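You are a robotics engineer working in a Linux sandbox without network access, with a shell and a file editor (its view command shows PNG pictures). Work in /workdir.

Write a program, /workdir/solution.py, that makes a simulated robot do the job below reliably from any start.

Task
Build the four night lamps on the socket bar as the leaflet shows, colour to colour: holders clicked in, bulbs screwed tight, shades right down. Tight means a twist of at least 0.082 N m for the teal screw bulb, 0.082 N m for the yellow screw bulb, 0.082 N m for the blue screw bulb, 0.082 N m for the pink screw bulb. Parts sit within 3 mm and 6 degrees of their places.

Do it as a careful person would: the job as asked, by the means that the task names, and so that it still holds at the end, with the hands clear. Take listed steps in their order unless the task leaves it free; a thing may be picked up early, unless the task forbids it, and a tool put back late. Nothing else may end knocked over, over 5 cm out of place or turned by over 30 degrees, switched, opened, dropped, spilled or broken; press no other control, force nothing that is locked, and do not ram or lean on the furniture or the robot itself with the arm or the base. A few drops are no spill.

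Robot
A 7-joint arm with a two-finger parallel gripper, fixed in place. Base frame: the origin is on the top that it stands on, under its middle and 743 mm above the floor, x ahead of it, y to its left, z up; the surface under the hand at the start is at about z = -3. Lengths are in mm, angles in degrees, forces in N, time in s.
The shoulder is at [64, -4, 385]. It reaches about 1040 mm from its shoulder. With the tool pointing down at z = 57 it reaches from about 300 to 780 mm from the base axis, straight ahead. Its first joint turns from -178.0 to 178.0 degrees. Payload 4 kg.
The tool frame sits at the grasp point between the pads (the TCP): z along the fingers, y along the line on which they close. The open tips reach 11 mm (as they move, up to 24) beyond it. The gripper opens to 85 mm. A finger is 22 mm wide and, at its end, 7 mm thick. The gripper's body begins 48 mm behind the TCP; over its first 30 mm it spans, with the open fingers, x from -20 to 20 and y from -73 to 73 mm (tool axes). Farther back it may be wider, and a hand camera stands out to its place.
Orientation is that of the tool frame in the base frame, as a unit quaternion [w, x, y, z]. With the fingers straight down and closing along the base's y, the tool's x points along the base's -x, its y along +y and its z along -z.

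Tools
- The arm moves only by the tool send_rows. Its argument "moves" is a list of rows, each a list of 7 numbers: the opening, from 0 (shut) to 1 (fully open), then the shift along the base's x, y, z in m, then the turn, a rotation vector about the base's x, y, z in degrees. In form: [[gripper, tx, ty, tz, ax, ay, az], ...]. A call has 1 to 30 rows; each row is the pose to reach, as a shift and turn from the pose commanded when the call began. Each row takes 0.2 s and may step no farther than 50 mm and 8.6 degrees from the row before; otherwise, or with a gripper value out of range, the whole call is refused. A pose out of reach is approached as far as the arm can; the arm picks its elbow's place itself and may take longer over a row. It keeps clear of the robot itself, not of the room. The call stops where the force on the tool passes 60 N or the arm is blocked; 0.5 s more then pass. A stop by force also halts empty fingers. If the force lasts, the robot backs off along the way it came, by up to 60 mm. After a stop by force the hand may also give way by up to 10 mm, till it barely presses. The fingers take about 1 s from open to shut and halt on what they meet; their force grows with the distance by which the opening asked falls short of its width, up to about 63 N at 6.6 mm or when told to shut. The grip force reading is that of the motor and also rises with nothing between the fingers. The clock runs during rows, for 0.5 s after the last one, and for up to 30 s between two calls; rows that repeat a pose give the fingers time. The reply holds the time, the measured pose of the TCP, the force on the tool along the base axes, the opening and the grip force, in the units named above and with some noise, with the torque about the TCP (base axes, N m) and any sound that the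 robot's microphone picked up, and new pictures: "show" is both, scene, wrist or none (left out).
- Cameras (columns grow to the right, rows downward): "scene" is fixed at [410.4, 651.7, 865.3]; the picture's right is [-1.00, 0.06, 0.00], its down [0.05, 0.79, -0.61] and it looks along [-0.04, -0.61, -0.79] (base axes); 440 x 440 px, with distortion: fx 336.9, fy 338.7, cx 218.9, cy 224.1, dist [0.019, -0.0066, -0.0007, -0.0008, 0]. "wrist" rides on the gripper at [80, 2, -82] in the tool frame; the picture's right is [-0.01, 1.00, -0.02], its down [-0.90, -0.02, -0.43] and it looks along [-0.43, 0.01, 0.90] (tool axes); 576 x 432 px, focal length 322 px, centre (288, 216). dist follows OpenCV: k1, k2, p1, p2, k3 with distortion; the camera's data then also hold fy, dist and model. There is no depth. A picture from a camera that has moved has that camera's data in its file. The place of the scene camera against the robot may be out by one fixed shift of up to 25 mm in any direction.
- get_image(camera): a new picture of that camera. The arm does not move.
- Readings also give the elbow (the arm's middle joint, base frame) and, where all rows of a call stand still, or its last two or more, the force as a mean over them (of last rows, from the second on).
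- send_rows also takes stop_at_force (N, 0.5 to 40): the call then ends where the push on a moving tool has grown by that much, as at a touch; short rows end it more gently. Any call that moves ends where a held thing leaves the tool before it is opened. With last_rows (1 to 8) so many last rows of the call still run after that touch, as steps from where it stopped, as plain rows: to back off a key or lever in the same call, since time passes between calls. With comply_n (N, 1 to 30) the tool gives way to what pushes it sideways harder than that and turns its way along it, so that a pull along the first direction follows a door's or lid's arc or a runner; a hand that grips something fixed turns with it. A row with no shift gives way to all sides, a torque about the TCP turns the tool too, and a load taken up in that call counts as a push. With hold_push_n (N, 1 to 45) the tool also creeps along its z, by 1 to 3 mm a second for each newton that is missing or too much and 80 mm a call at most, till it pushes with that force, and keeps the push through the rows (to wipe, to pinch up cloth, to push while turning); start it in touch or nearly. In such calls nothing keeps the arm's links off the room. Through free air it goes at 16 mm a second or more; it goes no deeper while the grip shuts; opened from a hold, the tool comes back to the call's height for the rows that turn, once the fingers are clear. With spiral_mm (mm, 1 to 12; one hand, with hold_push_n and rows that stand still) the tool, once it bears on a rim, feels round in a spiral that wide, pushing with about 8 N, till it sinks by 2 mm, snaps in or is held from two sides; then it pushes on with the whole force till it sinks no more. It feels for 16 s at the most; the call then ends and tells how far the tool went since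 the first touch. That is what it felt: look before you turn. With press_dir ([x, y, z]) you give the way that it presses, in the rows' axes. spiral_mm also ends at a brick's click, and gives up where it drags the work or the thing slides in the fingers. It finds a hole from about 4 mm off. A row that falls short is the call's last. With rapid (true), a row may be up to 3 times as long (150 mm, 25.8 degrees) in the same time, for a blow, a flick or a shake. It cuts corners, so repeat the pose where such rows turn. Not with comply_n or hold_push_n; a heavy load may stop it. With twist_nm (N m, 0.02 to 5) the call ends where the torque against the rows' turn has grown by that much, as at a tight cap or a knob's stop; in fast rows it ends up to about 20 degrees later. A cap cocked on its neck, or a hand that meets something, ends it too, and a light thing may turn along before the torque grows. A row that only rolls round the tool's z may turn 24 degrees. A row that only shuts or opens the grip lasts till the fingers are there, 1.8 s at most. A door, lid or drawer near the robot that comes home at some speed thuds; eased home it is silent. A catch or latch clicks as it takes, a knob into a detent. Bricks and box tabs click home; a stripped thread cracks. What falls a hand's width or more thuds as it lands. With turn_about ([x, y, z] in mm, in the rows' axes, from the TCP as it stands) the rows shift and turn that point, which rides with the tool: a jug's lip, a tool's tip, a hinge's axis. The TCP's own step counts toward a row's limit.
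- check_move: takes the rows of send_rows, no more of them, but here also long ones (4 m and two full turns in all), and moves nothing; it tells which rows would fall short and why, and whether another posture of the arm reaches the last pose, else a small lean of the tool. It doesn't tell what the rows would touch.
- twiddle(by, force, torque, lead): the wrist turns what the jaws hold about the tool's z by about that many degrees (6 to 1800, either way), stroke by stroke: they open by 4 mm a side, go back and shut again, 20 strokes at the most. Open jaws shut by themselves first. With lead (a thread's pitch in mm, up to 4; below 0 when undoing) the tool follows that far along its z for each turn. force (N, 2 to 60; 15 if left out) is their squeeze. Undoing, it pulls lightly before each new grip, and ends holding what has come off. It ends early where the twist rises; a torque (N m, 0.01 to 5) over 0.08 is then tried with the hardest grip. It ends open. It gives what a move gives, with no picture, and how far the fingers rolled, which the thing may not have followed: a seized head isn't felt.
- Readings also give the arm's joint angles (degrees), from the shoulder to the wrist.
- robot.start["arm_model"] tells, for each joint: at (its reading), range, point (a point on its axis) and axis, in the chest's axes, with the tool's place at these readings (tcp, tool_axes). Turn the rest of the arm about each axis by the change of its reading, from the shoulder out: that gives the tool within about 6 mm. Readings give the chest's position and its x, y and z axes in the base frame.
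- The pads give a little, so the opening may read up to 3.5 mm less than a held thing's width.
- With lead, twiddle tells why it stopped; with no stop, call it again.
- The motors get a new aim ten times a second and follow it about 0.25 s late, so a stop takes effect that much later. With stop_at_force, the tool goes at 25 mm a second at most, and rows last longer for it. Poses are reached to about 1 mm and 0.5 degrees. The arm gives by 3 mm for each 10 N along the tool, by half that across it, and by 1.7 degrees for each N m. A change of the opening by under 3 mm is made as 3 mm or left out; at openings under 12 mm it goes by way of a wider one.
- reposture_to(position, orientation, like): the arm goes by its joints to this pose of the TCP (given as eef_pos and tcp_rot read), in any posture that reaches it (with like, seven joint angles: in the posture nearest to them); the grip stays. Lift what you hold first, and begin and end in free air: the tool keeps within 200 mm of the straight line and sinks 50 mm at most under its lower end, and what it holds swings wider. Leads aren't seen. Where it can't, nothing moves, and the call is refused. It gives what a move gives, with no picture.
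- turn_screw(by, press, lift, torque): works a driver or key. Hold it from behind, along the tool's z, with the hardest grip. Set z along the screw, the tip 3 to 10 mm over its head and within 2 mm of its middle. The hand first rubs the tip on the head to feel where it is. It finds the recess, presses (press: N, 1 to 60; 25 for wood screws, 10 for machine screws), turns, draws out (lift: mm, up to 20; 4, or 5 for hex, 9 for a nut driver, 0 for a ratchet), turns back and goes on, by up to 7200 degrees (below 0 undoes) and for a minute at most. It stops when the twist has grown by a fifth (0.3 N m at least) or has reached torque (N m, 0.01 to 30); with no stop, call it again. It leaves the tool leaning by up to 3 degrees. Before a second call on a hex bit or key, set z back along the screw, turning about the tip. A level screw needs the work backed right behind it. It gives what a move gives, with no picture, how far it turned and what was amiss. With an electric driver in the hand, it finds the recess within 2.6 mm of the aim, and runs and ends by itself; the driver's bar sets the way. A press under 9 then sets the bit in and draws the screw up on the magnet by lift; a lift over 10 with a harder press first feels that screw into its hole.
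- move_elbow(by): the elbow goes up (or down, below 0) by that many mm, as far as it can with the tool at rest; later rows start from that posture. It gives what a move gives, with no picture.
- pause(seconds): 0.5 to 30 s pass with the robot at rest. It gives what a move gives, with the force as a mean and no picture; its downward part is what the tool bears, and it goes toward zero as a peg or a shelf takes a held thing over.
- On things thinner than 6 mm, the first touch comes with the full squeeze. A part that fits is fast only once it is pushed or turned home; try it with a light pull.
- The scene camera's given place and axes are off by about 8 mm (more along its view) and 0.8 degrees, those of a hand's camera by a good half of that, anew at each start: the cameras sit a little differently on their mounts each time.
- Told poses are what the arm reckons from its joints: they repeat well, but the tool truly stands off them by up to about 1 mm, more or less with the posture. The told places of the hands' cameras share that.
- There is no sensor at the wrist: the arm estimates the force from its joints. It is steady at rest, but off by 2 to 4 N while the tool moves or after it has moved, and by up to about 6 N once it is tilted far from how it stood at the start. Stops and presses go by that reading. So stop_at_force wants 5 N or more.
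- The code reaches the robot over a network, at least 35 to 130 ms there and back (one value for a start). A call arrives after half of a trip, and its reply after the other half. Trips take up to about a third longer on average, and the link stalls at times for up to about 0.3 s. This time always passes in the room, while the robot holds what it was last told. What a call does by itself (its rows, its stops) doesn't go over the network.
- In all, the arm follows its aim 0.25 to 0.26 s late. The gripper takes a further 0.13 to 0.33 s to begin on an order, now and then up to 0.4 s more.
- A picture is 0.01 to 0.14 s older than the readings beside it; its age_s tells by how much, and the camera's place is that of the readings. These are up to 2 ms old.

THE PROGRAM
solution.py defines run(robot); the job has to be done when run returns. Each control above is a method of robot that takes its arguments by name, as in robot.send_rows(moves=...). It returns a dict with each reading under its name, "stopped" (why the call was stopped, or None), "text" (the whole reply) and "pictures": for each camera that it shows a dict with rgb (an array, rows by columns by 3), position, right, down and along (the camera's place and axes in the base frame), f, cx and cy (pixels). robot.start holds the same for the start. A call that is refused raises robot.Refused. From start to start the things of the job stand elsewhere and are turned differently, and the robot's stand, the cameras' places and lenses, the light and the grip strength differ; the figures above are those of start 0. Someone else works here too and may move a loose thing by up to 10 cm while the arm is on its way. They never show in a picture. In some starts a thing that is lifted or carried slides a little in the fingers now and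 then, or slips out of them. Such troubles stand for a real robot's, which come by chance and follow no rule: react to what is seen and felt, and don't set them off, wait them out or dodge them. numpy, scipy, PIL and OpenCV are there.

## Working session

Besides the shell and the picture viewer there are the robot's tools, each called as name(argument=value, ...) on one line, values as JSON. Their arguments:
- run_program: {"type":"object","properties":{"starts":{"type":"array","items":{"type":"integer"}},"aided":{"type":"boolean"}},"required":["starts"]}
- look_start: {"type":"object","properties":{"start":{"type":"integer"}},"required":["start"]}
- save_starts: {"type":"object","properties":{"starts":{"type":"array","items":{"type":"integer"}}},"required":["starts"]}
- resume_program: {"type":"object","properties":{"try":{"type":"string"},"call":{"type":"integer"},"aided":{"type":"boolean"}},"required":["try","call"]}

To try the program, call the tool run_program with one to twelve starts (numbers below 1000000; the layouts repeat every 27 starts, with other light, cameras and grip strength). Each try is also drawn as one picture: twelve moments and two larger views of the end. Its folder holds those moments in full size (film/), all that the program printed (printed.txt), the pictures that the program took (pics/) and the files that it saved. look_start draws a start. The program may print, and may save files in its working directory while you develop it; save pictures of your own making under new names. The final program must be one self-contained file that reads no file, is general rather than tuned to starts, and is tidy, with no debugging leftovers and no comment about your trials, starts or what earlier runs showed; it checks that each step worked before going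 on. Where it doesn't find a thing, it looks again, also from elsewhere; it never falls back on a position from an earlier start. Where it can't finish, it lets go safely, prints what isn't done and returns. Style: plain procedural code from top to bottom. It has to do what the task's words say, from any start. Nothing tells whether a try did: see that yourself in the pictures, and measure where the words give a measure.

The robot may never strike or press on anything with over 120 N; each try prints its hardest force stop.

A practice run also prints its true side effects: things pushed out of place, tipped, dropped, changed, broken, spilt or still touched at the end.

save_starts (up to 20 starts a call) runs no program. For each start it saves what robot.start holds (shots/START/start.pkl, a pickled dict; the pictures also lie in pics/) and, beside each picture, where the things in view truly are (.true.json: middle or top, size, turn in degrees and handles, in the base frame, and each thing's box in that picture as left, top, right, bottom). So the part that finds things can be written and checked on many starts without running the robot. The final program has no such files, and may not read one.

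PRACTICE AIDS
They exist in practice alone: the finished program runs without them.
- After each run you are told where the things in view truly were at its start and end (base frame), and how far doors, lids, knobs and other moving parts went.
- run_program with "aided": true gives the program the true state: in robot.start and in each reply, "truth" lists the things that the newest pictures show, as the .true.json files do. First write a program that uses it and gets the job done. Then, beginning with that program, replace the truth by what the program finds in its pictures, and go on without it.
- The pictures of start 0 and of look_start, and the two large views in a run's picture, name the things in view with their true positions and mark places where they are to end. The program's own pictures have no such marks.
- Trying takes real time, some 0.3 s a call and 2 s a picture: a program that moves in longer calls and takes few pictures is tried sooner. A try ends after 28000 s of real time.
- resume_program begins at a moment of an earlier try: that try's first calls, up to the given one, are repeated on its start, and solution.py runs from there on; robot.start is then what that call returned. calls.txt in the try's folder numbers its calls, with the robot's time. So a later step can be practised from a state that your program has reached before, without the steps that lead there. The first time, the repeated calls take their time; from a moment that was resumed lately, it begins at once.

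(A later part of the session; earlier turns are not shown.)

```bash
cd /workdir && cat src/60_job.py
```

```text
# ---------------------------------------------------------------- handling the parts

def take(w, thing, pick, width, opening):
    """Grips a part, after a last look that it is still there, and lifts it."""
    frame = w["at"][thing]
    w["failed picks"].append(pick)
    travel(w, shifted(pick, way_in(frame, pick)), opening, [pick])
    shot = picture(w)
    seen, agreement = fit(w, [(shot, labels_for(w, shot, thing))], thing, frame, (1, 1, 0.2, 0, 0, 0), (4, 0, 0))
    LOG(w, "last look", agreement, (seen - frame)[:3, 3]); ERR(w, thing)  #DEV
    if agreement < 0.27 or distance(seen, frame) > 3:
        raise Setback("it has moved")
    reply = slide(w, pick, 5, stop_at_force=12)
    if reply["stopped"] and distance(w["tool"], pick) > 2:
        raise Setback("the fingers met something")
    set_opening(w, width - SQUEEZE[thing[0]])
    send(w, [w["aim"]])
    if not width - 4 < w["gap"] < width + 3.5:
        raise Setback("the fingers did not close on it squarely")
    hold(w, thing, shifted(inverse(pick) @ frame, (inverse(w["tool"]) @ pick)[:3, 3] * (1, 0, 1)))
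    if slide(w, shifted(w["aim"], APPROACH * UP), 8)["stopped"]:
        raise Setback("it did not come up")
    agree(w)
    w["failed picks"].pop()


def hold(w, thing, in_hand):
    """Notes that the fingers hold a part, and how."""
    w["held"], w["in_hand"], w["as gripped"], w["down at pick"] = thing, in_hand, in_hand, -w["tool"][2, :3]


def let_go(w, opening, rise=APPROACH):
    """Opens the fingers where they are and draws them up."""
    if w["held"]:
        w["at"][w["held"]], w["held"] = w["tool"] @ w["in_hand"], None
    set_opening(w, min(opening, WIDE))
    agree(w)
    slide(w, shifted(w["aim"], rise * UP))
    agree(w)


def lay_down(w, put):
    """Sets the held part down on the table, by touch."""
    travel(w, shifted(put, 30 * UP), onward=[put])
    unloaded = w["force"]
    if slide(w, put, 3, stop_at_force=9)["stopped"]:
        ease_off(w, unloaded)
    let_go(w, w["gap"] + 10)


def put_aside(w):
    """Lays the held part on bare table, as nearly the way it would rest as the hand allows."""
    kind = w["held"][0]
    rotations = np.array([turn(UP * azimuth) @ turn((0, lean, 0)) @ FINGERS_DOWN @ w["in_hand"][:3, :3]
                          for azimuth in range(0, 360, 30) for lean in range(-64, 65, 2)])
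    tilts = angle_between(rotations[:, :, 2], UP)
    toppling = np.abs(wrap(tilts, 90)) / 3 if kind == "shade" else np.abs(tilts - 97) / 12
    for spot in free_spots(w, w["held"]):
        puts = np.array([resting(w, kind, rotation, spot) for rotation in rotations]) @ inverse(w["in_hand"])
        costs = toppling + hardship(w, puts, 30 * UP, w["gap"], w["gap"] + 10, surroundings(w))
        for put in puts[np.argsort(costs)[:min(5, np.isfinite(costs).sum())]]:
            if way_to(w, shifted(put, 30 * UP), w["gap"], [put]):
                return lay_down(w, put)
    unwind(w, w["aim"])
    raise Setback("no place to lay it down")


def height_left(w):
    """How far the held part still is above its home."""
    return (w["tool"] @ w["in_hand"] - home(w, w["held"]))[2, 3]


def over_home(w, yaw, height):
    """The tool pose that has the held part so far above its home."""
    return home(w, w["held"]) @ pose(height * UP, turn(UP * yaw)) @ inverse(w["in_hand"])


def line_up(w, yaw):
    """Looks at the socket and at how the part sits in the fingers, then holds it just over the socket."""
    thing, clear = w["held"], CLEAR[w["held"][0]] * w["scale"]
    asides = np.array([far * heading(a) for far in (1, 30, 60) for a in range(0, 360, 45)])
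    tools = shifted(np.tile(over_home(w, yaw, clear + 28), (len(asides), 1, 1)), asides)
    parts = (tools @ w["in_hand"])[:, :3, 3]
    sight = unit(parts[0] - (tools[0] @ w["mount"])[:3, 3])
    backdrop = np.linalg.norm(np.cross(socket(w, thing[1])[:3, 3] + 10 * UP - parts, sight), axis=1)
    costs = strain(tools) + np.linalg.norm(asides, axis=1) / 40 + np.maximum(0, 55 - backdrop) / 10
    costs += 20 * (total_room(w, tools, w["gap"], surroundings(w)) < 8)
    for lookout in [*tools[np.argsort(costs)[:5]], over_home(w, yaw, max(70, clear + 28))]:
        if way_to(w, lookout, w["gap"], line(lookout, over_home(w, yaw, 0))):
            break
    travel(w, lookout, onward=line(lookout, over_home(w, yaw, 0)))
    shot = picture(w)
    sit_in_hand(w, shot)
    if not follow_bar(w, [shot]):
        find_bar_again(w, socket(w, thing[1])[:3, 3])
        travel(w, over_home(w, yaw, clear + 28), onward=[over_home(w, yaw, 0)])
    path = [w["aim"], over_home(w, yaw, clear + 24), over_home(w, yaw, clear + 6), over_home(w, yaw, 0)]
    others = surroundings(w, [(kind, thing[1]) for kind in KINDS])
    if arm_room(w, path[1:], w["gap"], others).min() < 1 or follow(w, w["joints"], path, 6) is None:
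        raise Setback("it has slid too far in the fingers")
    if send(w, paced(path[:-1], 10))["stopped"]:
        raise Setback("it did not get over the socket")
    agree(w)


def sit_in_hand(w, shot):
    """A held part may slide or tip under its weight: checks by a picture how it sits, and notes a clear change."""
    thing, tool = w["held"], shot["tool"]
    downs = unit(np.array([w["down at pick"], -tool[2, :3]]) * (1, 0, 1))
    across = unit(np.cross((0, 1, 0), (w["as gripped"] - w["mount"])[:3, 3]))
    lengths, tilts = np.r_[0, -5:-2, 2:21:0.5], (0, 8, -8, 15, -15, 23, -23)
    slides = lengths[:, None] * downs[:, None]
    plays = np.array([a * across + (0, b, 0) for a in (-0.8, 0, 0.8) for b in (-0.8, -0.4, 0, 0.4, 0.8)])
    holds = [w["as gripped"] @ pose(rotation=turn(tilt * w["as gripped"][1, :3])) for tilt in tilts]
    shifts = (slides[:, :, None] + plays) @ tool[:3, :3].T
    scores = np.array([edge_strength(w, shot, thing, tool @ hold, shifts).max(axis=-1) for hold in holds])
    scores *= (1 - np.abs(tilts) / 250)[:, None, None] * np.where(lengths < 0, 1 + lengths / 60, 1 - lengths / 300)
    scores[0, 0, 0] *= 1.11
    tilt, down, length = np.unravel_index(np.argmax(scores), scores.shape)
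    w["in_hand"] = shifted(holds[tilt], slides[down, length])
    LOG(w, "in hand", scores[0, 0, 0], scores.max(), slides[down, length], tilts[tilt]); ERR(w, thing, tool @ w["in_hand"])  #DEV


def set_in(w, yaw):
    """Lowers the held part into its place, feeling for the way in, and lets go; a holder is pressed home first."""
    kind = w["held"][0]
    for twist, spiral in ((0, 4), (7, 4), (-7, 5), (14, 6), (-14, 6)) if kind == "holder" else ((0, 4), (0, 6), (0, 8)):
        line_up(w, yaw + twist)
        unloaded, w["heard"] = w["force"], ""
        slide(w, over_home(w, yaw + twist, SET_DOWN[kind]), 4 if kind == "shade" else 2.5, stop_at_force=10)
        LOG(w, "lowered", height_left(w), w["force"] - unloaded)  #DEV
        if is_holding(w) and height_left(w) > INSIDE[kind] * w["scale"]:
            send(w, [w["aim"]] * 5, hold_push_n=12, spiral_mm=spiral, press_dir=[0, 0, -1])
            LOG(w, "spiralled", height_left(w), w["force"] - unloaded)  #DEV
        if not is_holding(w):
            raise Setback("it slipped out of the fingers")
        if kind == "holder" and height_left(w) < CLEAR[kind] * w["scale"] - 1.8:
            press(w, unloaded)
        if height_left(w) < INSIDE[kind] * w["scale"] or w["held"] in w["fast"]:
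            if kind == "shade":
                slide(w, over_home(w, yaw, -0.5), 1.5)
            ease_off(w, unloaded)
            let_go(w, w["gap"] + RELEASE[kind])
            return
        slide(w, shifted(w["aim"], (CLEAR[kind] * w["scale"] + 24 - height_left(w)) * UP), 6)
        agree(w)
    raise Setback("it does not go in")


def press(w, unloaded):
    """Pushes the held holder down till it clicks."""
    for push in (25, 36, 45):
        if "snap" not in w["heard"]:
            send(w, [w["aim"]] * 8, hold_push_n=push, press_dir=[0, 0, -1])
    LOG(w, "pressed", height_left(w), w["force"] - unloaded, w["heard"])  #DEV
    if "snap" in w["heard"] or ((w["force"] - unloaded)[2] > 38 and height_left(w) < 2):
        w["fast"].add(w["held"])


def press_again(w, thing):
    """Takes a holder that stands in its socket by the neck and presses it home."""
    frame = w["at"][thing]
    plan = workable(w, frame, plans(w, thing, frame, frame, building_grips(w, "holder"), 1))
    if not plan:
        raise Setback("no room for the fingers")
    _, pick, _, width, opening = plan
    travel(w, shifted(pick, APPROACH * UP), opening, [pick])
    if slide(w, pick, 5, stop_at_force=12)["stopped"]:
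        raise Setback("the fingers met something")
    unloaded, w["heard"] = w["force"], ""
    set_opening(w, width - SQUEEZE["holder"])
    hold(w, thing, inverse(w["tool"]) @ frame)
    press(w, unloaded)
    ease_off(w, unloaded)
    let_go(w, opening)


def twist_on(w, point):
    """The torque that the tool bears about the upright through a point."""
    return w["reply"]["wrist_torque"][2] + np.cross(w["tool"][:3, 3] - point, w["force"])[2] / 1000


def turn_bulb(w, axis, squeeze, angles, **options):
    """Grips the bulb, turns it on and lets go; it bears down meanwhile, lest the loose bar turn along.

    Returns the twist that the bulb put up at the end, or the limit if that stopped the turn.
    """
    width, start = WIDTH["bulb"] * w["scale"], w["aim"]
    set_opening(w, width - squeeze)
    send(w, [start] + [shifted(start, -BEARING_DOWN * UP)] * 2)
    if not is_holding(w, 0.7):
        raise Setback("the fingers did not close on it")
    idle = twist_on(w, axis)
    rows = [shifted(turned_about(start, axis, -UP * a), -(BEARING_DOWN + PITCH * a / 360) * UP) for a in angles]
    stopped = send(w, rows + rows[-1:] * 2, **options)["stopped"]
    if stopped and "torque" not in stopped:
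        raise Setback("the turn was cut short (%s)" % stopped.split(";")[0])
    twist = twist_on(w, axis)
    set_opening(w, width + 9)
    send(w, [w["aim"]])
    LOG(w, "turned", angles[-1], squeeze, bool(stopped), twist - idle, twist - twist_on(w, axis))  #DEV
    return options["twist_nm"] if stopped else twist - max(idle, twist_on(w, axis))


def is_tight(w, axis):
    """Tries the bulb with short twists, and with a harder grip only if the fingers slip on it."""
    start = w["aim"]
    for squeeze, angle in ((4.5, 2), (6.5, 3), (9, 4), (9, 5)):
        twist = turn_bulb(w, axis, squeeze, range(1, angle + 1))
        send(w, [start])
        if not 0.4 * TIGHT < twist < 2.3 * TIGHT:
            break
    return twist > 1.4 * TIGHT


def screw_in(w, thing):
    """Turns a bulb stroke by stroke, with a light grip, till it holds against ample twist."""
    width, axis = WIDTH["bulb"] * w["scale"], home(w, thing)[:3, 3]
    for stroke in strokes(w, thing)[:20]:
        if way_to(w, shifted(stroke[0], APPROACH * UP), WIDE, stroke + stroke[::-1]):
            break
    else:
        raise Setback("no room to turn it")
    travel(w, shifted(stroke[0], APPROACH * UP), width + 16, stroke + stroke[::-1])
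    if slide(w, stroke[0], 5, stop_at_force=12)["stopped"]:
        raise Setback("the fingers met something")
    step, turned = 0, 0
    while turned < 1600 and thing not in w["fast"]:
        twist = turn_bulb(w, axis, 3.2, np.arange(4, 5 * (len(stroke) - step) - 4, 4), twist_nm=0.2)
        reached = np.argmin([np.linalg.norm(turn_between(w["tool"], tool)) for tool in stroke])
        turned += 5 * max(reached - step, 6)
        step = reached if reached < len(stroke) - 6 else 0
        send(w, paced([w["aim"], *stroke[step:reached + 1][::-1]], 10))
        if (twist > 0.6 * TIGHT or turned > 600) and is_tight(w, axis):
            w["fast"].add(thing)
    let_go(w, width + 12)
    w["at"][thing] = home(w, thing)


def bring(w, thing):
    """Sets a loose part in its place; if it lies too awkwardly for that, lays it down handier."""
    frame, detour = w["at"][thing], None
    choices = plans_to_build(w, thing, frame)
    direct = workable(w, frame, choices) or workable(w, frame, choices, at_rest(w, frame))
    if not direct or (direct[0] > 6 and thing not in w["laid"]):
        detour = plan_to_move(w, thing, direct[0] - 2.5 if direct else np.inf)
    if not direct and not detour:
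        raise Setback("there is no way to grip it")
    _, pick, put, width, opening = detour or direct
    take(w, thing, pick, width, opening)
    if detour:
        lay_down(w, put)
        w["laid"].add(thing)
    else:
        set_in(w, bearing((inverse(home(w, thing)) @ put @ w["in_hand"])[:3, 0]))


def is_holding(w, margin=1.5):
    return w["gap"] > w["opening"] + margin


def recover(w):
    """After a setback: puts down what the fingers still hold, and gets them clear."""
    if w["held"] and is_holding(w):
        slide(w, raised(w["aim"], min(w["aim"][2, 3] + 30, w["table"] + 200)), 6)
        agree(w)
        sit_in_hand(w, picture(w))
        put_aside(w)
    elif w["held"]:
        fallen, w["held"] = w["held"], None
        w["at"][fallen] = pose((*w["tool"][:2, 3], w["table"] + 20), LYING[0])
    if w["gap"] < WIDE - 5 and w["tool"][2, 3] < w["table"] + 200:
        let_go(w, w["gap"] + 10 * is_holding(w, 0.7))
    unwind(w, w["aim"])
    w["upset"] = False


# ---------------------------------------------------------------- the job

def is_built(w, thing):
    """Whether a part was last seen in its place and, unless it is a shade, was felt to be fast."""
    if thing not in w["at"]:
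        return False
    offset = inverse(home(w, thing)) @ w["at"][thing]
    if thing[0] == "shade":
        sits = abs(wrap(bearing(offset[:3, 0]), 90)) < 4 and angle_between(offset[:3, 2], UP) < 4
    else:
        sits = thing in w["fast"]
    return sits and np.linalg.norm(offset[:3, 3]) < (2.0 if thing[0] == "shade" else 2.6)


def build(w, thing, rounds):
    """Looks at a part and does what it still needs, till it is seen to be built in."""
    for left in range(rounds, -1, -1):
        try:
            LOG(w, "=====", name(thing), left)  #DEV
            if w["upset"]:
                recover(w)
            if not inspect(w, thing) or is_built(w, thing) or not left:
                return
            w["fast"].discard(thing)
            straighten(w)
            if thing[0] == "shade" or not at_socket(w, thing):
                bring(w, thing)
            elif thing[0] == "holder":
                press_again(w, thing)
            else:
                screw_in(w, thing)
        except (Setback, w["robot"].Refused) as setback:
            print("%s: %s" % (name(thing), setback))
            LOG(w, "SETBACK", setback)  #DEV
            w["upset"] = True
        except Exception:  #DEV
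            import traceback; LOG(w, "CRASH", traceback.format_exc()); w["upset"] = True; return  #DEV


def new_world(robot):
    w = {"robot": robot, "heard": "", "held": None, "opening": WIDE, "at": {}, "fast": set(), "scale": 1.0,
         "table": 0.0, "white": np.full(3, 200.0), "fixtures": stand(), "upset": False, "failed picks": [], "laid": set()}
    note(w, robot.start)
    w["aim"], w["chest"] = w["tool"], pose(robot.start["chest position"], np.transpose(robot.start["chest axes"]))
    w["mount"] = w["told mount"] = inverse(w["tool"]) @ camera_pose(robot.start["pictures"]["wrist"])
    return w


def find_the_work(w):
    """Gets the bearings, from other places if need be. Tells whether that worked."""
    for variation in (0, 1, -0.5):
        try:
            leave_pole(w)
            get_bearings(w, variation)
            return True
        except (Setback, w["robot"].Refused) as setback:
            print("looking round: %s" % setback)
            LOG(w, "SETBACK", setback)  #DEV
            w["at"], w["fixtures"], w["table"], w["mount"] = {}, stand(), 0.0, w["told mount"]
    return False


def stand_back(w):
    """Ends with empty fingers, high over the table."""
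    for _ in range(3):
        try:
            return recover(w)
        except (Setback, w["robot"].Refused) as setback:
            print("standing back: %s" % setback)
            LOG(w, "SETBACK", setback)  #DEV


def run(robot):
    w = new_world(robot)
    if not find_the_work(w):
        print("Not done: the socket bar and its parts were not found, so no lamp is built.")
        return
    for step, kind in enumerate(KINDS):
        ready = [(kind, colour) for colour in w["order"] if step == 0 or is_built(w, (KINDS[step - 1], colour))]
        ready.sort(key=lambda thing: w["at"].get(thing, pose())[2, 2] > 0.7)
        for thing in ready * 2:
            if not is_built(w, thing):
                build(w, thing, 7)
    for thing in ready:
        if is_built(w, thing):
            build(w, thing, 3)
    stand_back(w)
    undone = [name(thing) for thing in itertools.product(KINDS, w["order"]) if not is_built(w, thing)]
    FINAL(w)  #DEV
    print("Not done: " + ", ".join(undone) if undone else "All four lamps are built.")
```

```bash
cd /workdir && cat src/50_grips.py; cat src/15_things.py
```

```text
# ---------------------------------------------------------------- choosing a grip
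# A grip is (tool pose in the part's frame, width, cost); it may be turned about the part's axis.

def grip_at(lean, point, beyond, width, roll=0):
    """The tool pose, leaning from a part's axis, whose fingertips reach so far beyond a point."""
    rotation = turn((0, lean, 0)) @ FINGERS_DOWN @ turn(UP * roll)
    return pose(point + (beyond - fingertip(width)) * rotation[:, 2], rotation)


def building_grips(w, kind):
    """Grips with which a part can be set in: a holder's neck, a bulb's glass, a shade between its corner posts."""
    scale, width, grips = w["scale"], WIDTH[kind] * w["scale"], []
    for lean in (0, 11, -11, 18, -18, 24, -24, 30, -30, 38, -38, 46, -46, 54, -54, 64, -64):
        sine, cosine = np.sin(np.radians(abs(lean))), np.cos(np.radians(lean))
        if kind == "shade" and abs(lean) <= 30:
            depth = (26 - 0.3 * abs(lean)) * scale
            tip = np.array([-np.sign(lean) * depth * sine / cosine / 2, 0, 32 * scale - depth + 11 * sine])
            grips.append((grip_at(lean, tip, 0, width), width, (lean / 25) ** 2))
        elif kind != "shade":
            lowest = 0 if kind == "holder" else -10 - 5 * sine
            for beyond in (9, 6, 3) if abs(lean) > 20 else (9,):
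                point = (lowest * scale + beyond * cosine + 11 * sine) * UP
                grips.append((grip_at(lean, point, beyond, width), width, (lean / 42) ** 2 + (9 - beyond) / 6 * sine))
    return grips


def moving_grips(w, kind):
    """Grips that only have to carry a part to a better place: across its middle, by an end, or from end to end."""
    low, high = np.array(ENDS[kind]) * w["scale"]
    waists = {"holder": ((-4.5, 38.8), (12, 28.8)), "bulb": ((-1, 26), (8, 26), (-11, 26)), "shade": ()}[kind]
    grips, deeper = [], 1
    if kind == "shade":
        grips, deeper = building_grips(w, kind), -20
        grips += [(pose(rotation=FINGERS_DOWN) @ grip, width, cost) for grip, width, cost in grips]
    for beyond, cost in ((10, 0), (6, 0.7), (3, 2)):
        for (height, width), lean, side in itertools.product(np.array(waists) * w["scale"], range(45, 136, 15), (-1, 1)):
            grips.append((grip_at(side * lean, height * UP, beyond, width), width, cost + abs(height + 3) / 12))
        for lean, roll, aside in itertools.product((78, 90, 102), (80, 90, 100, -80, -90, -100), (-6, -3, 0, 3, 6)):
            grip = grip_at(lean, (low + high) / 2 * UP, beyond + deeper, high - low, roll) @ pose((aside, 0, 0))
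            grips.append((grip, high - low, 3 + cost + (abs(lean - 90) + abs(abs(roll) - 90) + abs(aside)) / 8))
    return grips


def hardship(w, tools, lifts, width, opening, obstacles):
    """The cost of gripping or letting go at tool poses that are come to from a lift away; infinite where it can't be."""
    costs = (strain(tools) + strain(shifted(tools, lifts))) / 2 + (angle_between(tools[:, :3, 2], -UP) / 65) ** 4
    for share, gap in ((0, width), (0, opening), (0.4, opening), (1, opening)):
        some = np.flatnonzero(costs < 12)
        moved = shifted(tools, share * lifts)[some]
        pads, arm = room_for(moved, pad_points(gap), obstacles), arm_room(w, moved, gap, obstacles)
        costs[some] += np.where((pads < 1.2) | (arm < 4), np.inf, np.maximum(0, 4 - pads) / 4 + np.maximum(0, 18 - arm) / 20)
    return np.where(costs < 12, costs, np.inf)


def way_in(frame, tools):
    """From where the open fingers come down on a part without brushing it."""
    if angle_between(frame[:3, 2], UP) < 30:
        return np.broadcast_to(APPROACH * frame[:3, 2], tools[..., :3, 1].shape)
    return APPROACH * unit(UP - tools[..., 2:3, 1] * tools[..., :3, 1])


def taking(w, thing, frame, grips):
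    """For grips of one width, each turned all round a part: tool poses in its frame, their costs and openings."""
    count, width = 4 if thing[0] == "shade" else 36, grips[0][1]
    turns = np.array([pose(rotation=turn(UP * a)) for a in np.arange(count) * 360 / count])
    holds = (turns @ np.array([grip for grip, _, _ in grips])[:, None]).reshape(-1, 4, 4)
    picks, obstacles, plays = frame @ holds, surroundings(w, [thing]), np.array([18, 10, 5])
    costs = np.array([hardship(w, picks, way_in(frame, picks), width, width + play, obstacles) + (18 / play - 1)
                      for play in plays])
    for failed in w["failed picks"]:
        costs += 4 * ((np.linalg.norm((picks - failed)[:, :3, 3], axis=1) < 12)
                      & (np.linalg.norm((picks - failed)[:, :3, :3], axis=(1, 2)) < 0.5))
    return holds, costs.min(axis=0).reshape(-1, count) + [[cost] for _, _, cost in grips], width + plays[costs.argmin(axis=0)]


def plans(w, thing, frame, target, grips, symmetry):
    """Ways to take a part from a pose to a target, as (cost, pick, put, width, opening), the best first."""
    result = []
    for width in {width for _, width, _ in grips}:
        holds, costs, openings = taking(w, thing, frame, [grip for grip in grips if grip[1] == width])
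        picks, puts, count = frame @ holds, target @ holds, costs.shape[1]
        putting, needed = np.full(len(puts), np.inf), np.repeat(np.isfinite(costs).any(axis=1), count)
        putting[needed] = hardship(w, puts[needed], 70 * UP, width, width + RELEASE[thing[0]], surroundings(w, [thing]))
        for steps in range(0, count, count // symmetry):
            partners = np.roll(np.arange(len(puts)).reshape(-1, count), steps, axis=1).ravel()
            totals = costs.ravel() + putting[partners] + np.linalg.norm((picks - puts[partners])[:, :3, :3], axis=(1, 2)) / 6
            result += [(totals[i], picks[i], puts[partners[i]], width, openings[i]) for i in np.flatnonzero(np.isfinite(totals))]
    return sorted(result, key=lambda plan: plan[0])


def plans_to_build(w, thing, frame):
    return plans(w, thing, frame, home(w, thing), building_grips(w, thing[0]), SYMMETRY[thing[0]])


def workable(w, frame, choices, start=None):
    """The first of some plans that the arm can follow all the way, from where it stands or from a start, or None."""
    bad_picks, bad_puts = [], []
    for plan in choices:
        _, pick, put, width, opening = plan
        if len(bad_picks) + len(bad_puts) > (4 if start else 12):
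            break
        if any(np.linalg.norm((tool - bad)[:3, :3]) < 0.3 for tool, bads in ((pick, bad_picks), (put, bad_puts)) for bad in bads):
            continue
        there = route(w, *(start or (w["aim"], w["joints"])), shifted(pick, way_in(frame, pick)), opening, [pick])
        if not there:
            bad_picks.append(pick)
            continue
        back = route(w, shifted(pick, APPROACH * UP), there[1], shifted(put, 70 * UP), width, [put])
        if back:
            LOG(w, "plan", plan[0], "of", len(choices), "bad", len(bad_picks), len(bad_puts), "pick", to_polar(pick).round(), "put", to_polar(put).round(), width, opening, there[1].round(), back[1].round())  #DEV
            return plan
        bad_puts.append(put)
    LOG(w, "no plan of", len(choices), "bad", len(bad_picks), len(bad_puts))  #DEV
    return None


def free_spots(w, thing):
    """Yields a few points on bare table, well away from all things and handy for the arm."""
    points = np.dstack([MAP_CELLS, np.full(MAP_CELLS.shape[:2], w["table"])])
    room = np.minimum(w["bare"], 130)
    for other, frame in w["at"].items():
        if other != thing:
            room = np.minimum(room, np.linalg.norm(MAP_CELLS - frame[:2, 3], axis=2) - 35)
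    outward = (points - SHOULDER).transpose(2, 0, 1)
    worth = (room - 0.5 * np.abs(np.hypot(outward[0], outward[1]) - 450) - 3 * np.maximum(0, np.abs(bearing(outward)) - 70)
             - 0.3 * np.abs(bearing(outward) - to_polar(w["aim"])[0]) - 500 * (room < 45))
    for _ in range(3):
        spot = points[np.unravel_index(np.argmax(worth), worth.shape)]
        yield spot
        worth -= 300 * (np.linalg.norm(points - spot, axis=2) < 110)


def resting(w, kind, rotation, spot):
    """The pose of a part, turned so, that just clears the table at a spot."""
    points = np.vstack(SHAPES[kind] + [lathe((5, ENDS[kind][0]))]) * w["scale"]
    return pose(spot + (1 - (points @ rotation[2]).min()) * UP, rotation)


def plan_to_move(w, thing, limit):
    """A plan that lays a part down in the open, so that building it in from there costs less than a limit."""
    kind, frame = thing[0], w["at"][thing]
    grips = [grip for grip in moving_grips(w, kind) if np.isfinite(taking(w, thing, frame, [grip])[1]).any()]
    for spot in free_spots(w, thing) if grips else ():
        layings, choices, start = [], [], at_rest(w, pose(spot))
        for azimuth, roll in itertools.product(range(0, 360, 45), (0, 45, 90, 135) if kind == "holder" else (0,)):
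            rotation = turn(UP * azimuth) @ turn((0, 105 if kind == "holder" else 90, 0)) @ turn(UP * roll)
            laid = resting(w, kind, rotation, spot)
            sequels = [plan for plan in plans_to_build(w, thing, laid) if plan[0] < limit]
            if len(sequels) > 2:
                layings.append((sequels[0][0] + 20 / len(sequels), laid, sequels))
        layings.sort(key=lambda laying: laying[0])
        for cost, laid, _ in itertools.islice((laying for laying in layings if workable(w, *laying[1:], start)), 5):
            choices += [(cost + plan[0], *plan[1:]) for plan in plans(w, thing, frame, laid, grips, SYMMETRY[kind])]
        choices.sort(key=lambda plan: plan[0])
        plan = workable(w, frame, choices) or workable(w, frame, choices, at_rest(w, frame))
        if plan:
            return plan
    return None


def strokes(w, thing):
    """Arcs of tool poses, clockwise round a bulb in its holder, the handiest first."""
    width, obstacles, result = WIDTH["bulb"] * w["scale"], surroundings(w, [thing]), []
    for lean in (0, 14, -14, 22, -22, 30, -30, 38, -38):
        grip = grip_at(lean, (3.5 + 0.06 * abs(lean)) * UP, 11, width)
        tools = np.array([home(w, thing) @ pose(rotation=turn(-UP * a)) @ grip for a in range(0, 720, 5)])
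        costs = hardship(w, tools, APPROACH * UP, width, width + 16, obstacles)
        for sweep in (180, 140, 110, 85, 60, 40):
            worst = sliding_window_view(costs, sweep // 5 + 1).max(axis=1)
            first = np.argmin(worst)
            if np.isfinite(worst[first]):
                result.append((worst[first] + (lean / 30) ** 2 + 150 / sweep, list(tools[first:first + sweep // 5 + 1])))
    return [tools for _, tools in sorted(result, key=lambda entry: entry[0])]


# ---------------------------------------------------------------- the things, at their usual size
# A thing is named by (kind, label). A part's frame lies in the middle of its coloured body, with z up as it
# is built in and a holder's x through its pins. The bar's frame lies on its top, the rack's on the table.

def lathe(*profile):
    return np.array([radius * heading(a) + height * UP for radius, height in profile for a in range(0, 360, 10)])


def cuboid(low, high):
    return np.array(list(itertools.product(*zip(low, high))), float)


def name(thing):
    return "%s %s" % (COLOURS[thing[1]], thing[0])


def wall(side):
    """One side of a shade: a stack of sticks with round ends."""
    post = lathe((5.1, -26.7), (5.1, 31))[::3]
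    return np.vstack([post + (27.2, 22.9, 0), post + (-27.2, 22.9, 0)]) @ turn(UP * side)


SOCKETS = (-144.0, -48.0, 48.0, 144.0)
RING, RING_HOLE = lathe((30, 0)), lathe((21, 0))
BAR_HEIGHT, PIN_OFFSET, PITCH = 32.0, 8.0, 2.9
THREAD = lathe((6.8, -18), (6.8, -33.5), (3, -37.7))

# What the things take up, as boxes or the cylinders that fill them.
BOXES = {
    "holder": (((-14.4, -14.4, -17.6), (14.4, 14.4, 18)), ((-19.4, -19.4, -6.4), (19.4, 19.4, -2.5)),
               ((-10, -10, -35), (10, 10, -17.6))),
    "bulb": (((-13, -13, -15), (13, 13, 18.4)), ((-7, -7, -37.7), (7, 7, -15))),
    "shade": (((-32, -32, -32), (32, 32, 32)),),
    "bar": (((-195, -40, -BAR_HEIGHT), (195, 40, 0)),),
    "rack": (((-80, -125, 0), (80, 125, 9)), ((17, -118, 9), (67, 118, 27)), ((-62, -118, 9), (-22, 118, 25))),
}

# What shows in a thing's colour, as convex pieces.
SHAPES = {
    "holder": [lathe((13.5, -17.6), (14.4, -16.7), (14.4, -6.4)), lathe((14.4, -2.5), (14.4, 16.4), (13.1, 18)),
               lathe((18.9, -6.4), (19.4, -5.9), (19.4, -3), (18.9, -2.5))],
    "bulb": [lathe((7.4, -18.5), (13, -10), (12.4, 7), (11.7, 11.5), (9.6, 14.9), (5.9, 17.3), (0, 18.1))],
    "shade": [cuboid((-26, -26, -26.7), (26, 26, 31))] + [wall(side) for side in (0, 90, 180, 270)],
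    "bar": [cuboid(*BOXES["bar"][0]) * (1, 1, 0)],
    "rack": [cuboid(*box) for box in BOXES["rack"]],
}

# A carried part as balls (x, y, z, radius).
BALLS = {
    "holder": np.array([(0, 0, 6, 18), (0, 0, -5, 20), (0, 0, -26, 12)], float),
    "bulb": np.array([(0, 0, 6, 14), (0, 0, -9, 14), (0, 0, -30, 9)], float),
    "shade": np.array([(*corner, 21) for corner in cuboid((-17, -17, -17), (17, 17, 17))]),
}

# The ways a part may rest, each with a leeway and how likely it is, and the width of its blob in a picture.
LYING = [turn(UP * a) @ turn((0, 90, 0)) for a in range(0, 360, 45)]
RESTS = {
    "holder": [(np.eye(3), UPRIGHT, 1.1), (np.eye(3), LOOSE, 1), (FINGERS_DOWN, LOOSE, 0.9)]
    + [(rest, LOOSE, 1) for rest in LYING],
    "bulb": [(np.eye(3), UPRIGHT, 1.2), (np.eye(3), LOOSE, 1)] + [(rest, LOOSE, 1) for rest in LYING],
    "shade": [(turn(UP * a), LOOSE, 1) for a in (0, 30, 60)] + [(rest, LOOSE, 0.88) for rest in LYING[:4]],
}
BLOB_SIZES = {"holder": (20, 52), "bulb": (14, 48), "shade": (40, 115)}

# The share of its outline that has to agree with close pictures; a bulb mirrors what is round it.
CONVINCING = {"holder": 0.52, "bulb": 0.42, "shade": 0.45}

# For each part: its width in the fingers, its two ends along z, and in how many turns it fits its place.
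WIDTH = {"holder": 28.8, "bulb": 26.0, "shade": 56.0}
ENDS = {"holder": (-35.0, 18.0), "bulb": (-37.7, 18.4), "shade": (-32.0, 32.0)}
SYMMETRY = {"holder": 2, "bulb": 36, "shade": 4}

# Its height over the table in the rack, and over the bar when it is home.
IN_RACK = {"holder": 44.7, "bulb": 46.7}
HOME = {"holder": 17.8, "bulb": 56.6, "shade": 47.3}

# How far above its home it is clear of the lamp, has found its way in, and is lowered to at first.
CLEAR = {"holder": 17.5, "bulb": 17.0, "shade": 60.0}
INSIDE = {"holder": 10.0, "bulb": 11.5, "shade": 8.0}
SET_DOWN = {"holder": 3.0, "bulb": 5.0, "shade": 2.5}

# By how much the fingers are told to close on it, and by how much they open to let it go.
SQUEEZE = {"holder": 8.0, "bulb": 6.0, "shade": 6.0}
RELEASE = {"holder": 14.0, "bulb": 12.0, "shade": 14.0}
```

```bash
cd /workdir && cat dev/lg.sh; grep -n "SETBACK" runs/017_start59/log.txt | cut -c1-200; grep -n "SETBACK" runs/017_start68/log.txt | cut -c1-200; grep -n "SETBACK" runs/017_start52/log.txt | cut -c1-200
```

```text
#!/bin/bash
# lg.sh run pattern before after
grep -v "candidates\|ERR ('bar" /workdir/runs/$1/log.txt | grep -B$3 -A$4 -- "$2" | sed "s/the force on the tool changed by as much as was asked.*/FORCE/; s/{'stop_at_force': \([0-9]*\)}/saf\1/; s/, 'press_dir': \[0, 0, -1\]//; s/  */ /g" | cut -c1-${5:-190}
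403:  # [464|548|38|p63] SETBACK it did not come up
440:  # [507|589|44|p69] SETBACK there is no way to grip it
461:  # [527|613|48|p72] SETBACK there is no way to grip it
481:  # [543|630|53|p75] SETBACK there is no way to grip it
501:  # [559|648|57|p78] SETBACK there is no way to grip it
520:  # [574|663|62|p81] SETBACK there is no way to grip it
636:  # [720|803|81|p96] SETBACK it did not come up
867:  # [1080|1174|88|p118] SETBACK it did not come up
593:  # [825|1087|81|p84] SETBACK the fingers lost it while turning
690:  # [950|1248|90|p105] SETBACK there is no way to grip it
714:  # [974|1274|97|p108] SETBACK there is no way to grip it
738:  # [996|1301|105|p111] SETBACK there is no way to grip it
762:  # [1020|1328|112|p114] SETBACK there is no way to grip it
786:  # [1043|1354|119|p117] SETBACK there is no way to grip it
810:  # [1066|1379|126|p120] SETBACK there is no way to grip it
834:  # [1089|1405|134|p123] SETBACK there is no way to grip it
936:  # [1250|1594|137|p133] SETBACK the fingers lost it while turning
982:  # [1323|1677|138|p149] SETBACK the fingers lost it while turning
1049:  # [1421|1763|141|p168] SETBACK the fingers lost it while turning
1072:  # [1457|1803|142|p170] SETBACK the fingers lost it while turning
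1196:  # [1632|1993|157|p195] SETBACK no free way for the arm
1203:  # [1642|2008|160|p196] SETBACK the arm did not get there (stopped in row 30: the held thing left the tool)
1570:  # [2167|2589|183|p244] SETBACK it has moved
453:  # [594|757|62|p64] SETBACK no free way for the arm
1025:  # [1464|1874|96|p133] SETBACK there is no way to grip it
1044:  # [1482|1914|99|p136] SETBACK there is no way to grip it
1063:  # [1502|1960|102|p139] SETBACK there is no way to grip it
1082:  # [1521|2005|105|p142] SETBACK there is no way to grip it
1101:  # [1540|2051|108|p145] SETBACK there is no way to grip it
1120:  # [1560|2094|111|p148] SETBACK there is no way to grip it
1139:  # [1580|2140|114|p151] SETBACK there is no way to grip it
1166:  # [1610|2209|118|p157] SETBACK there is no way to grip it
1185:  # [1628|2251|121|p160] SETBACK there is no way to grip it
1204:  # [1645|2291|124|p163] SETBACK there is no way to grip it
1223:  # [1663|2332|127|p166] SETBACK there is no way to grip it
1242:  # [1680|2375|130|p169] SETBACK there is no way to grip it
1261:  # [1698|2418|133|p172] SETBACK there is no way to grip it
1280:  # [1716|2461|136|p175] SETBACK there is no way to grip it
1307:  # [1742|2522|140|p181] SETBACK there is no way to grip it
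1326:  # [1760|2567|143|p184] SETBACK there is no way to grip it
1345:  # [1780|2614|147|p187] SETBACK there is no way to grip it
1364:  # [1800|2659|150|p190] SETBACK there is no way to grip it
1383:  # [1819|2704|153|p193] SETBACK there is no way to grip it
1402:  # [1839|2751|156|p196] SETBACK there is no way to grip it
1421:  # [1859|2795|159|p199] SETBACK there is no way to grip it
1448:  # [1889|2864|163|p205] SETBACK there is no way to grip it
1467:  # [1907|2902|166|p208] SETBACK there is no way to grip it
1486:  # [1924|2945|169|p211] SETBACK there is no way to grip it
1505:  # [1942|2989|172|p214] SETBACK there is no way to grip it
1524:  # [1959|3031|175|p217] SETBACK there is no way to grip it
1543:  # [1977|3074|178|p220] SETBACK there is no way to grip it
1562:  # [1994|3116|181|p223] SETBACK there is no way to grip it
```

```bash
cd /workdir && sed -n 375,445p runs/017_start59/log.txt | grep -v "candidates" | sed "s/  */ /g" | cut -c1-230; echo ......; sed -n 615,660p runs/017_start59/log.txt | grep -v "candidates" | sed "s/  */ /g" | cut -c1-230
```

```text
 . t439 n7 [420.8, 177.6, 185.2] e [ 0.1 0. -0.5] J [11, 42, 1, 96, -23, 63, -16] F [-0.3, 3.1, 0.8] T 0.16 g38.2 38.0 0.0 
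 . t441 n1 [420.7, 177.5, 185.3] e [-0.1 -0.1 -0.2] J [11, 42, 1, 96, -23, 63, -16] F [-0.2, 3.0, 0.8] T 0.13 g85.0 85.3 0.0 
 . t444 n11 [412.8, 214.1, 185.9] e [ 0.2 0.1 -0.3] J [41, 47, 0, 85, 14, 73, -6] F [-0.1, -0.2, -0.2] T -0.02 g85.0 85.3 0.1 
 # [444|529|37|p59] bar 0.87 [-0.07 -0.21 -0. ] -0.02
 ERR ('bar', 5) at [345. 72. 32.] err [ 0. -0.5 0.8] tilt 0.0/0 yawerr 0.4
 # [444|529|37|p59] seated ('bulb', 0) 0.68 [-0.63 -0.57 0.19]
 ERR ('bulb', 0) at [419. 198. 89.] err [-0.2 0.3 0.5] tilt 0.0/0 
 # [444|529|37|p59] ===== blue bulb 7
 . t446 n9 [643.5, 261.6, 108.2] e [0.3 0.4 0.2] J [31, 64, -2, 57, 22, 63, 18] F [-1.1, 2.3, -0.7] T 0.06 g85.0 85.3 0.1 
 . t449 n11 [645.7, 243.0, 104.7] e [ 0.2 -0.3 -0.2] J [11, 67, -8, 52, -8, 67, -13] F [0.2, 1.3, 1.5] T -0.03 g85.0 85.3 0.0 
 . t453 n12 [599.8, 299.9, 80.0] e [-0.4 -0.2 0.2] J [53, 56, 25, 100, -24, 1, -82] F [0.1, 0.3, -2.1] T 0.06 g85.0 85.3 0.1 
 ERR ('bulb', 2) at [666. 272. 13.] err [-0.9 -0.5 0.6] tilt 90.1/90 
 # [453|539|38|p62] plan 5.91 of 53 bad 0 0 pick [ 28. 526. 32. -7. -25. -23.] put [ 13. 556. 95. -7. 64. 6.] 26.22 36.22 [ 32. 62. 8. 89. 14. 5. -39.] [ 9. 74. -7. 78. 10. 93. -2.]
 . t456 n11 [661.0, 267.9, 76.6] e [0.2 0.1 0.1] J [31, 56, 7, 90, 12, 8, -36] F [0.4, -0.1, -0.2] T -0.18 g36.2 35.9 0.2 
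 # [456|541|38|p63] last look 0.76 [0. 0.14 0.03]
 ERR ('bulb', 2) at [666. 272. 13.] err [-0.9 -0.5 0.6] tilt 90.1/90 
 . t459 n11 {'stop_at_force': 12} [660.5, 270.0, 31.6] e [-0.1 -0.1 0.1] J [32, 62, 8, 88, 12, 4, -37] F [1.1, 1.8, 0.5] T 0.04 g36.2 35.9 0.2 
 . t461 n1 [660.3, 269.8, 31.3] e [-0.3 -0.3 -0.2] J [32, 62, 8, 88, 12, 4, -37] F [1.1, 1.9, 0.6] T 0.02 g20.2 26.5 26.4 
 . t462 n1 [660.3, 269.8, 31.3] e [-0.3 -0.3 -0.2] J [32, 62, 8, 88, 12, 4, -37] F [1.1, 1.8, 0.6] T 0.04 g20.2 26.5 26.3 
 . t464 n7 [660.6, 270.0, 76.5] e [0. 0. 0.] J [31, 56, 6, 89, 12, 8, -36] F [0.9, 2.4, -2.6] T -0.24 g20.2 19.2 0.0 stopped in row 7: the held thing left the tool; the commande IH [-12.2 49.9 41.9] t90/90
 # [464|548|38|p63] SETBACK it did not come up
 # [464|548|38|p63] ===== blue bulb 6
 . t465 n1 [660.6, 270.0, 76.4] e [ 0. 0. -0.1] J [31, 56, 6, 89, 12, 8, -36] F [1.0, 2.3, -2.6] T -0.25 g19.2 19.2 0.1 
 . t467 n5 [660.6, 269.7, 122.3] e [ 0. -0.3 0.8] J [30, 51, 5, 90, 12, 13, -35] F [1.1, 0.7, -1.3] T -0.01 g19.2 19.2 0.0 
 . t468 n3 [594.3, 237.0, 193.7] e [-0.4 -0.1 0.1] J [27, 37, 1, 102, 14, 16, -28] F [1.4, 0.7, 1.2] T 0.0 g19.2 19.2 0.1 
 . t470 n7 [448.3, 174.5, 348.6] e [-0.1 -0.1 -0.2] J [10, 7, -15, 113, 3, 38, -3] F [0.7, 1.9, -1.0] T -0.16 g19.2 19.2 0.1 
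 # [470|553|38|p63] unwound 0 6
 . t473 n10 [629.2, 281.3, 112.6] e [-0.5 0.1 -0.1] J [32, 71, -2, 41, 18, 80, -17] F [-0.4, 1.4, 0.3] T 0.15 g19.2 19.2 0.0 
 . t475 n1 [629.0, 281.2, 112.5] e [-0.5 -0.1 -0.2] J [32, 71, -2, 41, 18, 80, -17] F [-0.3, 1.5, 0.5] T 0.11 g85.0 85.3 0.1 
 . t478 n10 [625.6, 247.2, 108.8] e [ 0.9 -0.1 0. ] J [6, 58, -15, 74, -8, 44, -30] F [0.7, 3.3, 0.9] T -0.02 g85.0 85.3 0.0 
 . t480 n7 [574.7, 261.9, 65.6] e [-0.2 0.2 0.4] J [62, 61, 33, 112, -3, -16, -49] F [0.5, 0.8, -1.4] T -0.07 g85.0 85.3 0.1 
 . t481 n1 [572.1, 263.2, 62.3] e [ 0.2 -0.3 -0.2] J [66, 65, 36, 114, -2, -20, -53] F [-0.5, 1.3, -2.1] T 0.06 g85.0 85.3 0.1 
 # [483|561|38|p65] elbow [52.9, 59.7, 17.2, 113.9, -35.1, -26.9, -11.9] 0.39
 . t484 n1 [572.0, 263.5, 62.7] e [0.1 0. 0.2] J [52, 59, 17, 114, -35, -26, -12] F [-0.2, 0.8, -2.2] T -0.07 g85.0 85.3 0.1 
 . t488 n8 [477.9, 281.4, 142.1] e [ 1.1 -0.3 -0.5] J [64, 44, 36, 110, -38, 22, -5] F [0.7, 2.3, 0.0] T -0.03 g85.0 85.3 0.1 
 . t491 n7 [413.8, 278.4, 143.0] e [-0.2 0.6 0.4] J [64, 45, 41, 106, -41, 45, -27] F [1.1, 2.5, 0.5] T 0.04 g85.0 85.3 0.0 
 # [492|568|39|p66] elbow [53.0, 40.9, 22.5, 105.8, -24.2, 38.0, -42.6] 0.12
 . t495 n6 [540.6, 224.6, 142.5] e [-0.2 -0.2 -0.1] J [57, 56, 39, 82, -12, 54, -61] F [-0.6, 2.6, -1.2] T 0.01 g85.0 85.3 0.1 
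 # [497|570|39|p66] elbow [47.1, 52.5, 18.4, 82.4, 8.3, 53.8, -77.4] 0.71
 . t499 n7 [626.9, 200.3, 67.0] e [ 0.3 -0.2 0.2] J [47, 73, 25, 59, 13, 63, -81] F [0.6, 1.6, -0.7] T 0.17 g85.0 85.3 0.0 
 . t501 n3 [621.0, 198.4, 63.3] e [0.3 0.2 1.6] J [54, 69, 31, 77, 12, 42, -100] F [2.1, -0.2, -0.3] T 0.07 g85.0 85.3 0.1 
 # [503|575|39|p67] elbow [40.3, 66.1, 4.2, 76.3, 46.2, 51.3, -122.4] 0.89
 . t504 n4 [613.4, 197.9, 56.8] e [-0.3 0.6 0. ] J [52, 65, 22, 90, 45, 29, -146] F [1.8, 1.9, -0.8] T -0.12 g85.0 85.3 0.1 
 . t507 n8 [669.3, 181.5, 132.0] e [-0. -0.2 0.7] J [16, 70, -15, 39, 22, 83, -86] F [1.1, 2.1, -0.6] T 0.02 g85.0 85.3 0.0 
 ERR ('bulb', 2) at [675. 134. 12.] err [-1.1 -0.1 0.6] tilt 91.3/90 
 # [507|579|40|p69] no plan of 0 bad 0 0
 # [507|579|40|p69] no plan of 0 bad 0 0
 # [507|589|44|p69] SETBACK there is no way to grip it
 # [507|589|44|p69] ===== blue bulb 5
 . t515 n15 [468.1, 121.5, 348.6] e [-0. -0.2 -0.2] J [-27, 12, -51, 113, 17, 40, -16] F [-0.7, 1.5, -3.1] T -0.22 g85.0 85.3 0.0 
 # [515|593|44|p69] unwound 0 6
 # [518|595|44|p69] reposture [15.7, 7.1, -0.7, 114.1, 0.0, 38.8, 0.2]
 . t521 n11 [626.2, 200.2, 66.9] e [-0.1 -0.1 -0.5] J [49, 74, 29, 59, 8, 63, -78] F [1.0, 4.1, 1.3] T 0.19 g85.0 85.3 0.0 
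......
 . t702 n2 [305.8, -359.4, 87.3] e [-0.4 0.1 0.3] J [-40, 49, 16, 138, 8, -38, 42] F [-0.1, 2.5, -1.8] T 0.08 g85.0 85.3 0.1 
 ERR ('bulb', 3) at [ 350. -378. 13.] err [-0.1 0.2 0.8] tilt 91.1/90 
 # [702|790|81|p95] plan 4.97 of 157 bad 0 0 pick [-74. 536. 29. 33. 17. 119.] put [ 10. 451. 98. -18. 51. 19.] 26.22 44.22 [-88. 70. -24. 84. -12. 48. 130.] [ 14. 62. 6. 104. 12. 67. 10.]
 . t706 n5 [326.7, -359.1, 79.8] e [ 0.1 0.8 -0.9] J [-83, 51, -29, 113, 33, 15, 57] F [0.8, 0.1, -0.3] T 0.03 g44.2 43.9 0.1 
 . t707 n1 [331.2, -362.3, 78.9] e [-0.2 -0.4 -0.3] J [-91, 57, -39, 107, 33, 25, 66] F [0.5, 1.1, -1.8] T -0.07 g44.2 43.9 0.0 
 # [710|795|81|p95] elbow [-68.8, 48.9, -4.4, 108.4, -35.7, 26.6, 128.2] 0.39
 . t712 n5 [342.9, -383.5, 74.7] e [-0.1 0.3 0.2] J [-80, 61, -10, 86, -28, 53, 140] F [1.8, 3.8, -2.3] T -0.16 g44.2 43.9 0.1 
 # [712|797|81|p96] last look 0.69 [-0.18 0.21 0.04]
 ERR ('bulb', 3) at [ 350. -378. 13.] err [-0.1 0.2 0.8] tilt 91.1/90 
 . t715 n11 {'stop_at_force': 12} [343.2, -384.3, 29.2] e [-0.1 -0.2 -0.3] J [-79, 67, -9, 84, -29, 51, 142] F [-0.2, -0.1, 1.5] T -0.17 g44.2 43.9 0.0 
 . t717 n1 [343.2, -384.4, 29.2] e [-0.1 -0.3 -0.3] J [-79, 67, -9, 84, -29, 51, 142] F [-0.1, 0.1, 1.6] T -0.19 g20.2 25.5 26.2 
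 . t718 n1 [343.2, -384.4, 29.2] e [-0.1 -0.3 -0.3] J [-79, 67, -9, 84, -29, 51, 142] F [-0.1, 0.2, 1.7] T -0.19 g20.2 25.5 25.7 
 . t720 n7 [343.2, -384.2, 70.8] e [0. 0. 0.] J [-79, 62, -9, 86, -29, 54, 140] F [2.2, 2.8, -2.9] T -0.29 g20.2 20.3 0.0 stopped in row 6: the held thing left the tool; the commande IH [-26.3 -12.1 33.1] t91/90
 # [720|803|81|p96] SETBACK it did not come up
 # [720|803|81|p96] ===== pink bulb 5
 . t721 n1 [343.2, -384.2, 70.7] e [ 0. 0. -0.1] J [-79, 62, -9, 86, -29, 54, 140] F [2.3, 2.7, -2.9] T -0.26 g20.3 20.3 0.1 
 . t722 n5 [342.7, -384.1, 116.3] e [-0.5 0.1 0.5] J [-79, 57, -10, 87, -28, 57, 138] F [1.2, 2.1, -1.4] T -0.32 g20.3 20.3 0.0 
 . t726 n16 [312.3, -343.1, 349.4] e [-0.3 -0.2 0.6] J [-20, 7, 37, 115, -9, 39, 10] F [0.4, 4.0, -2.0] T 0.01 g20.3 20.3 0.0 
 # [726|806|81|p96] unwound 0 6
 # [728|807|81|p96] reposture [-52.5, 7.0, 1.7, 114.1, -0.9, 39.0, 1.3]
 . t731 n8 [330.8, -374.9, 116.9] e [ 0.3 0.4 -0.2] J [-53, 50, 2, 87, -3, 56, -2] F [-0.4, 2.8, 0.2] T -0.03 g20.3 20.3 0.0 
 . t733 n1 [330.8, -374.8, 116.7] e [ 0.2 0.4 -0.3] J [-53, 50, 2, 87, -3, 56, -2] F [-0.2, 2.7, 0.1] T -0.02 g85.0 85.3 0.0 
 . t736 n10 [306.5, -335.9, 97.5] e [ 0.6 0.5 -0.1] J [-9, 51, 38, 133, 18, -15, -3] F [0.6, 1.8, -0.1] T 0.19 g85.0 85.3 0.0 
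 . t737 n4 [300.8, -327.6, 95.8] e [ 0.5 0.4 -0.1] J [-25, 44, 25, 135, 16, -16, -15] F [2.6, 1.1, 1.1] T -0.02 g85.0 85.3 0.0 
 . t740 n11 [308.7, -325.9, 91.0] e [-0.4 -0.1 -0.5] J [-73, 47, -11, 138, 17, -29, -53] F [0.8, 1.9, -1.1] T -0.03 g85.0 85.3 0.0 
 ERR ('bulb', 3) at [ 341. -369. 13.] err [-0.1 0.7 1.2] tilt 89.9/90 
 # [740|818|82|p99] plan 5.3 of 154 bad 0 0 pick [-75. 511. 30. 32. 15. 119.] put [ 16. 434. 98. -22. 49. 24.] 26.22 44.22 [-91. 69. -28. 90. -8. 41. 128.] [ 19. 61. 6. 107. 17. 63. 10.]
 . t743 n6 [260.2, -397.9, 115.5] e [0.4 0.4 0.2] J [-71, 42, -10, 109, 11, 27, -49] F [0.5, 2.6, 1.1] T -0.09 g44.2 43.9 0.1 
 # [743|820|83|p99] foreseen [-76. 43. -16. 109. 20. 28. -57.]
 . t747 n16 [196.8, -428.8, 115.2] e [-0.1 -0.1 -0.1] J [-97, 50, -38, 104, 46, 41, 42] F [1.1, 4.3, 0.8] T 0.0 g44.2 43.9 0.0 
```

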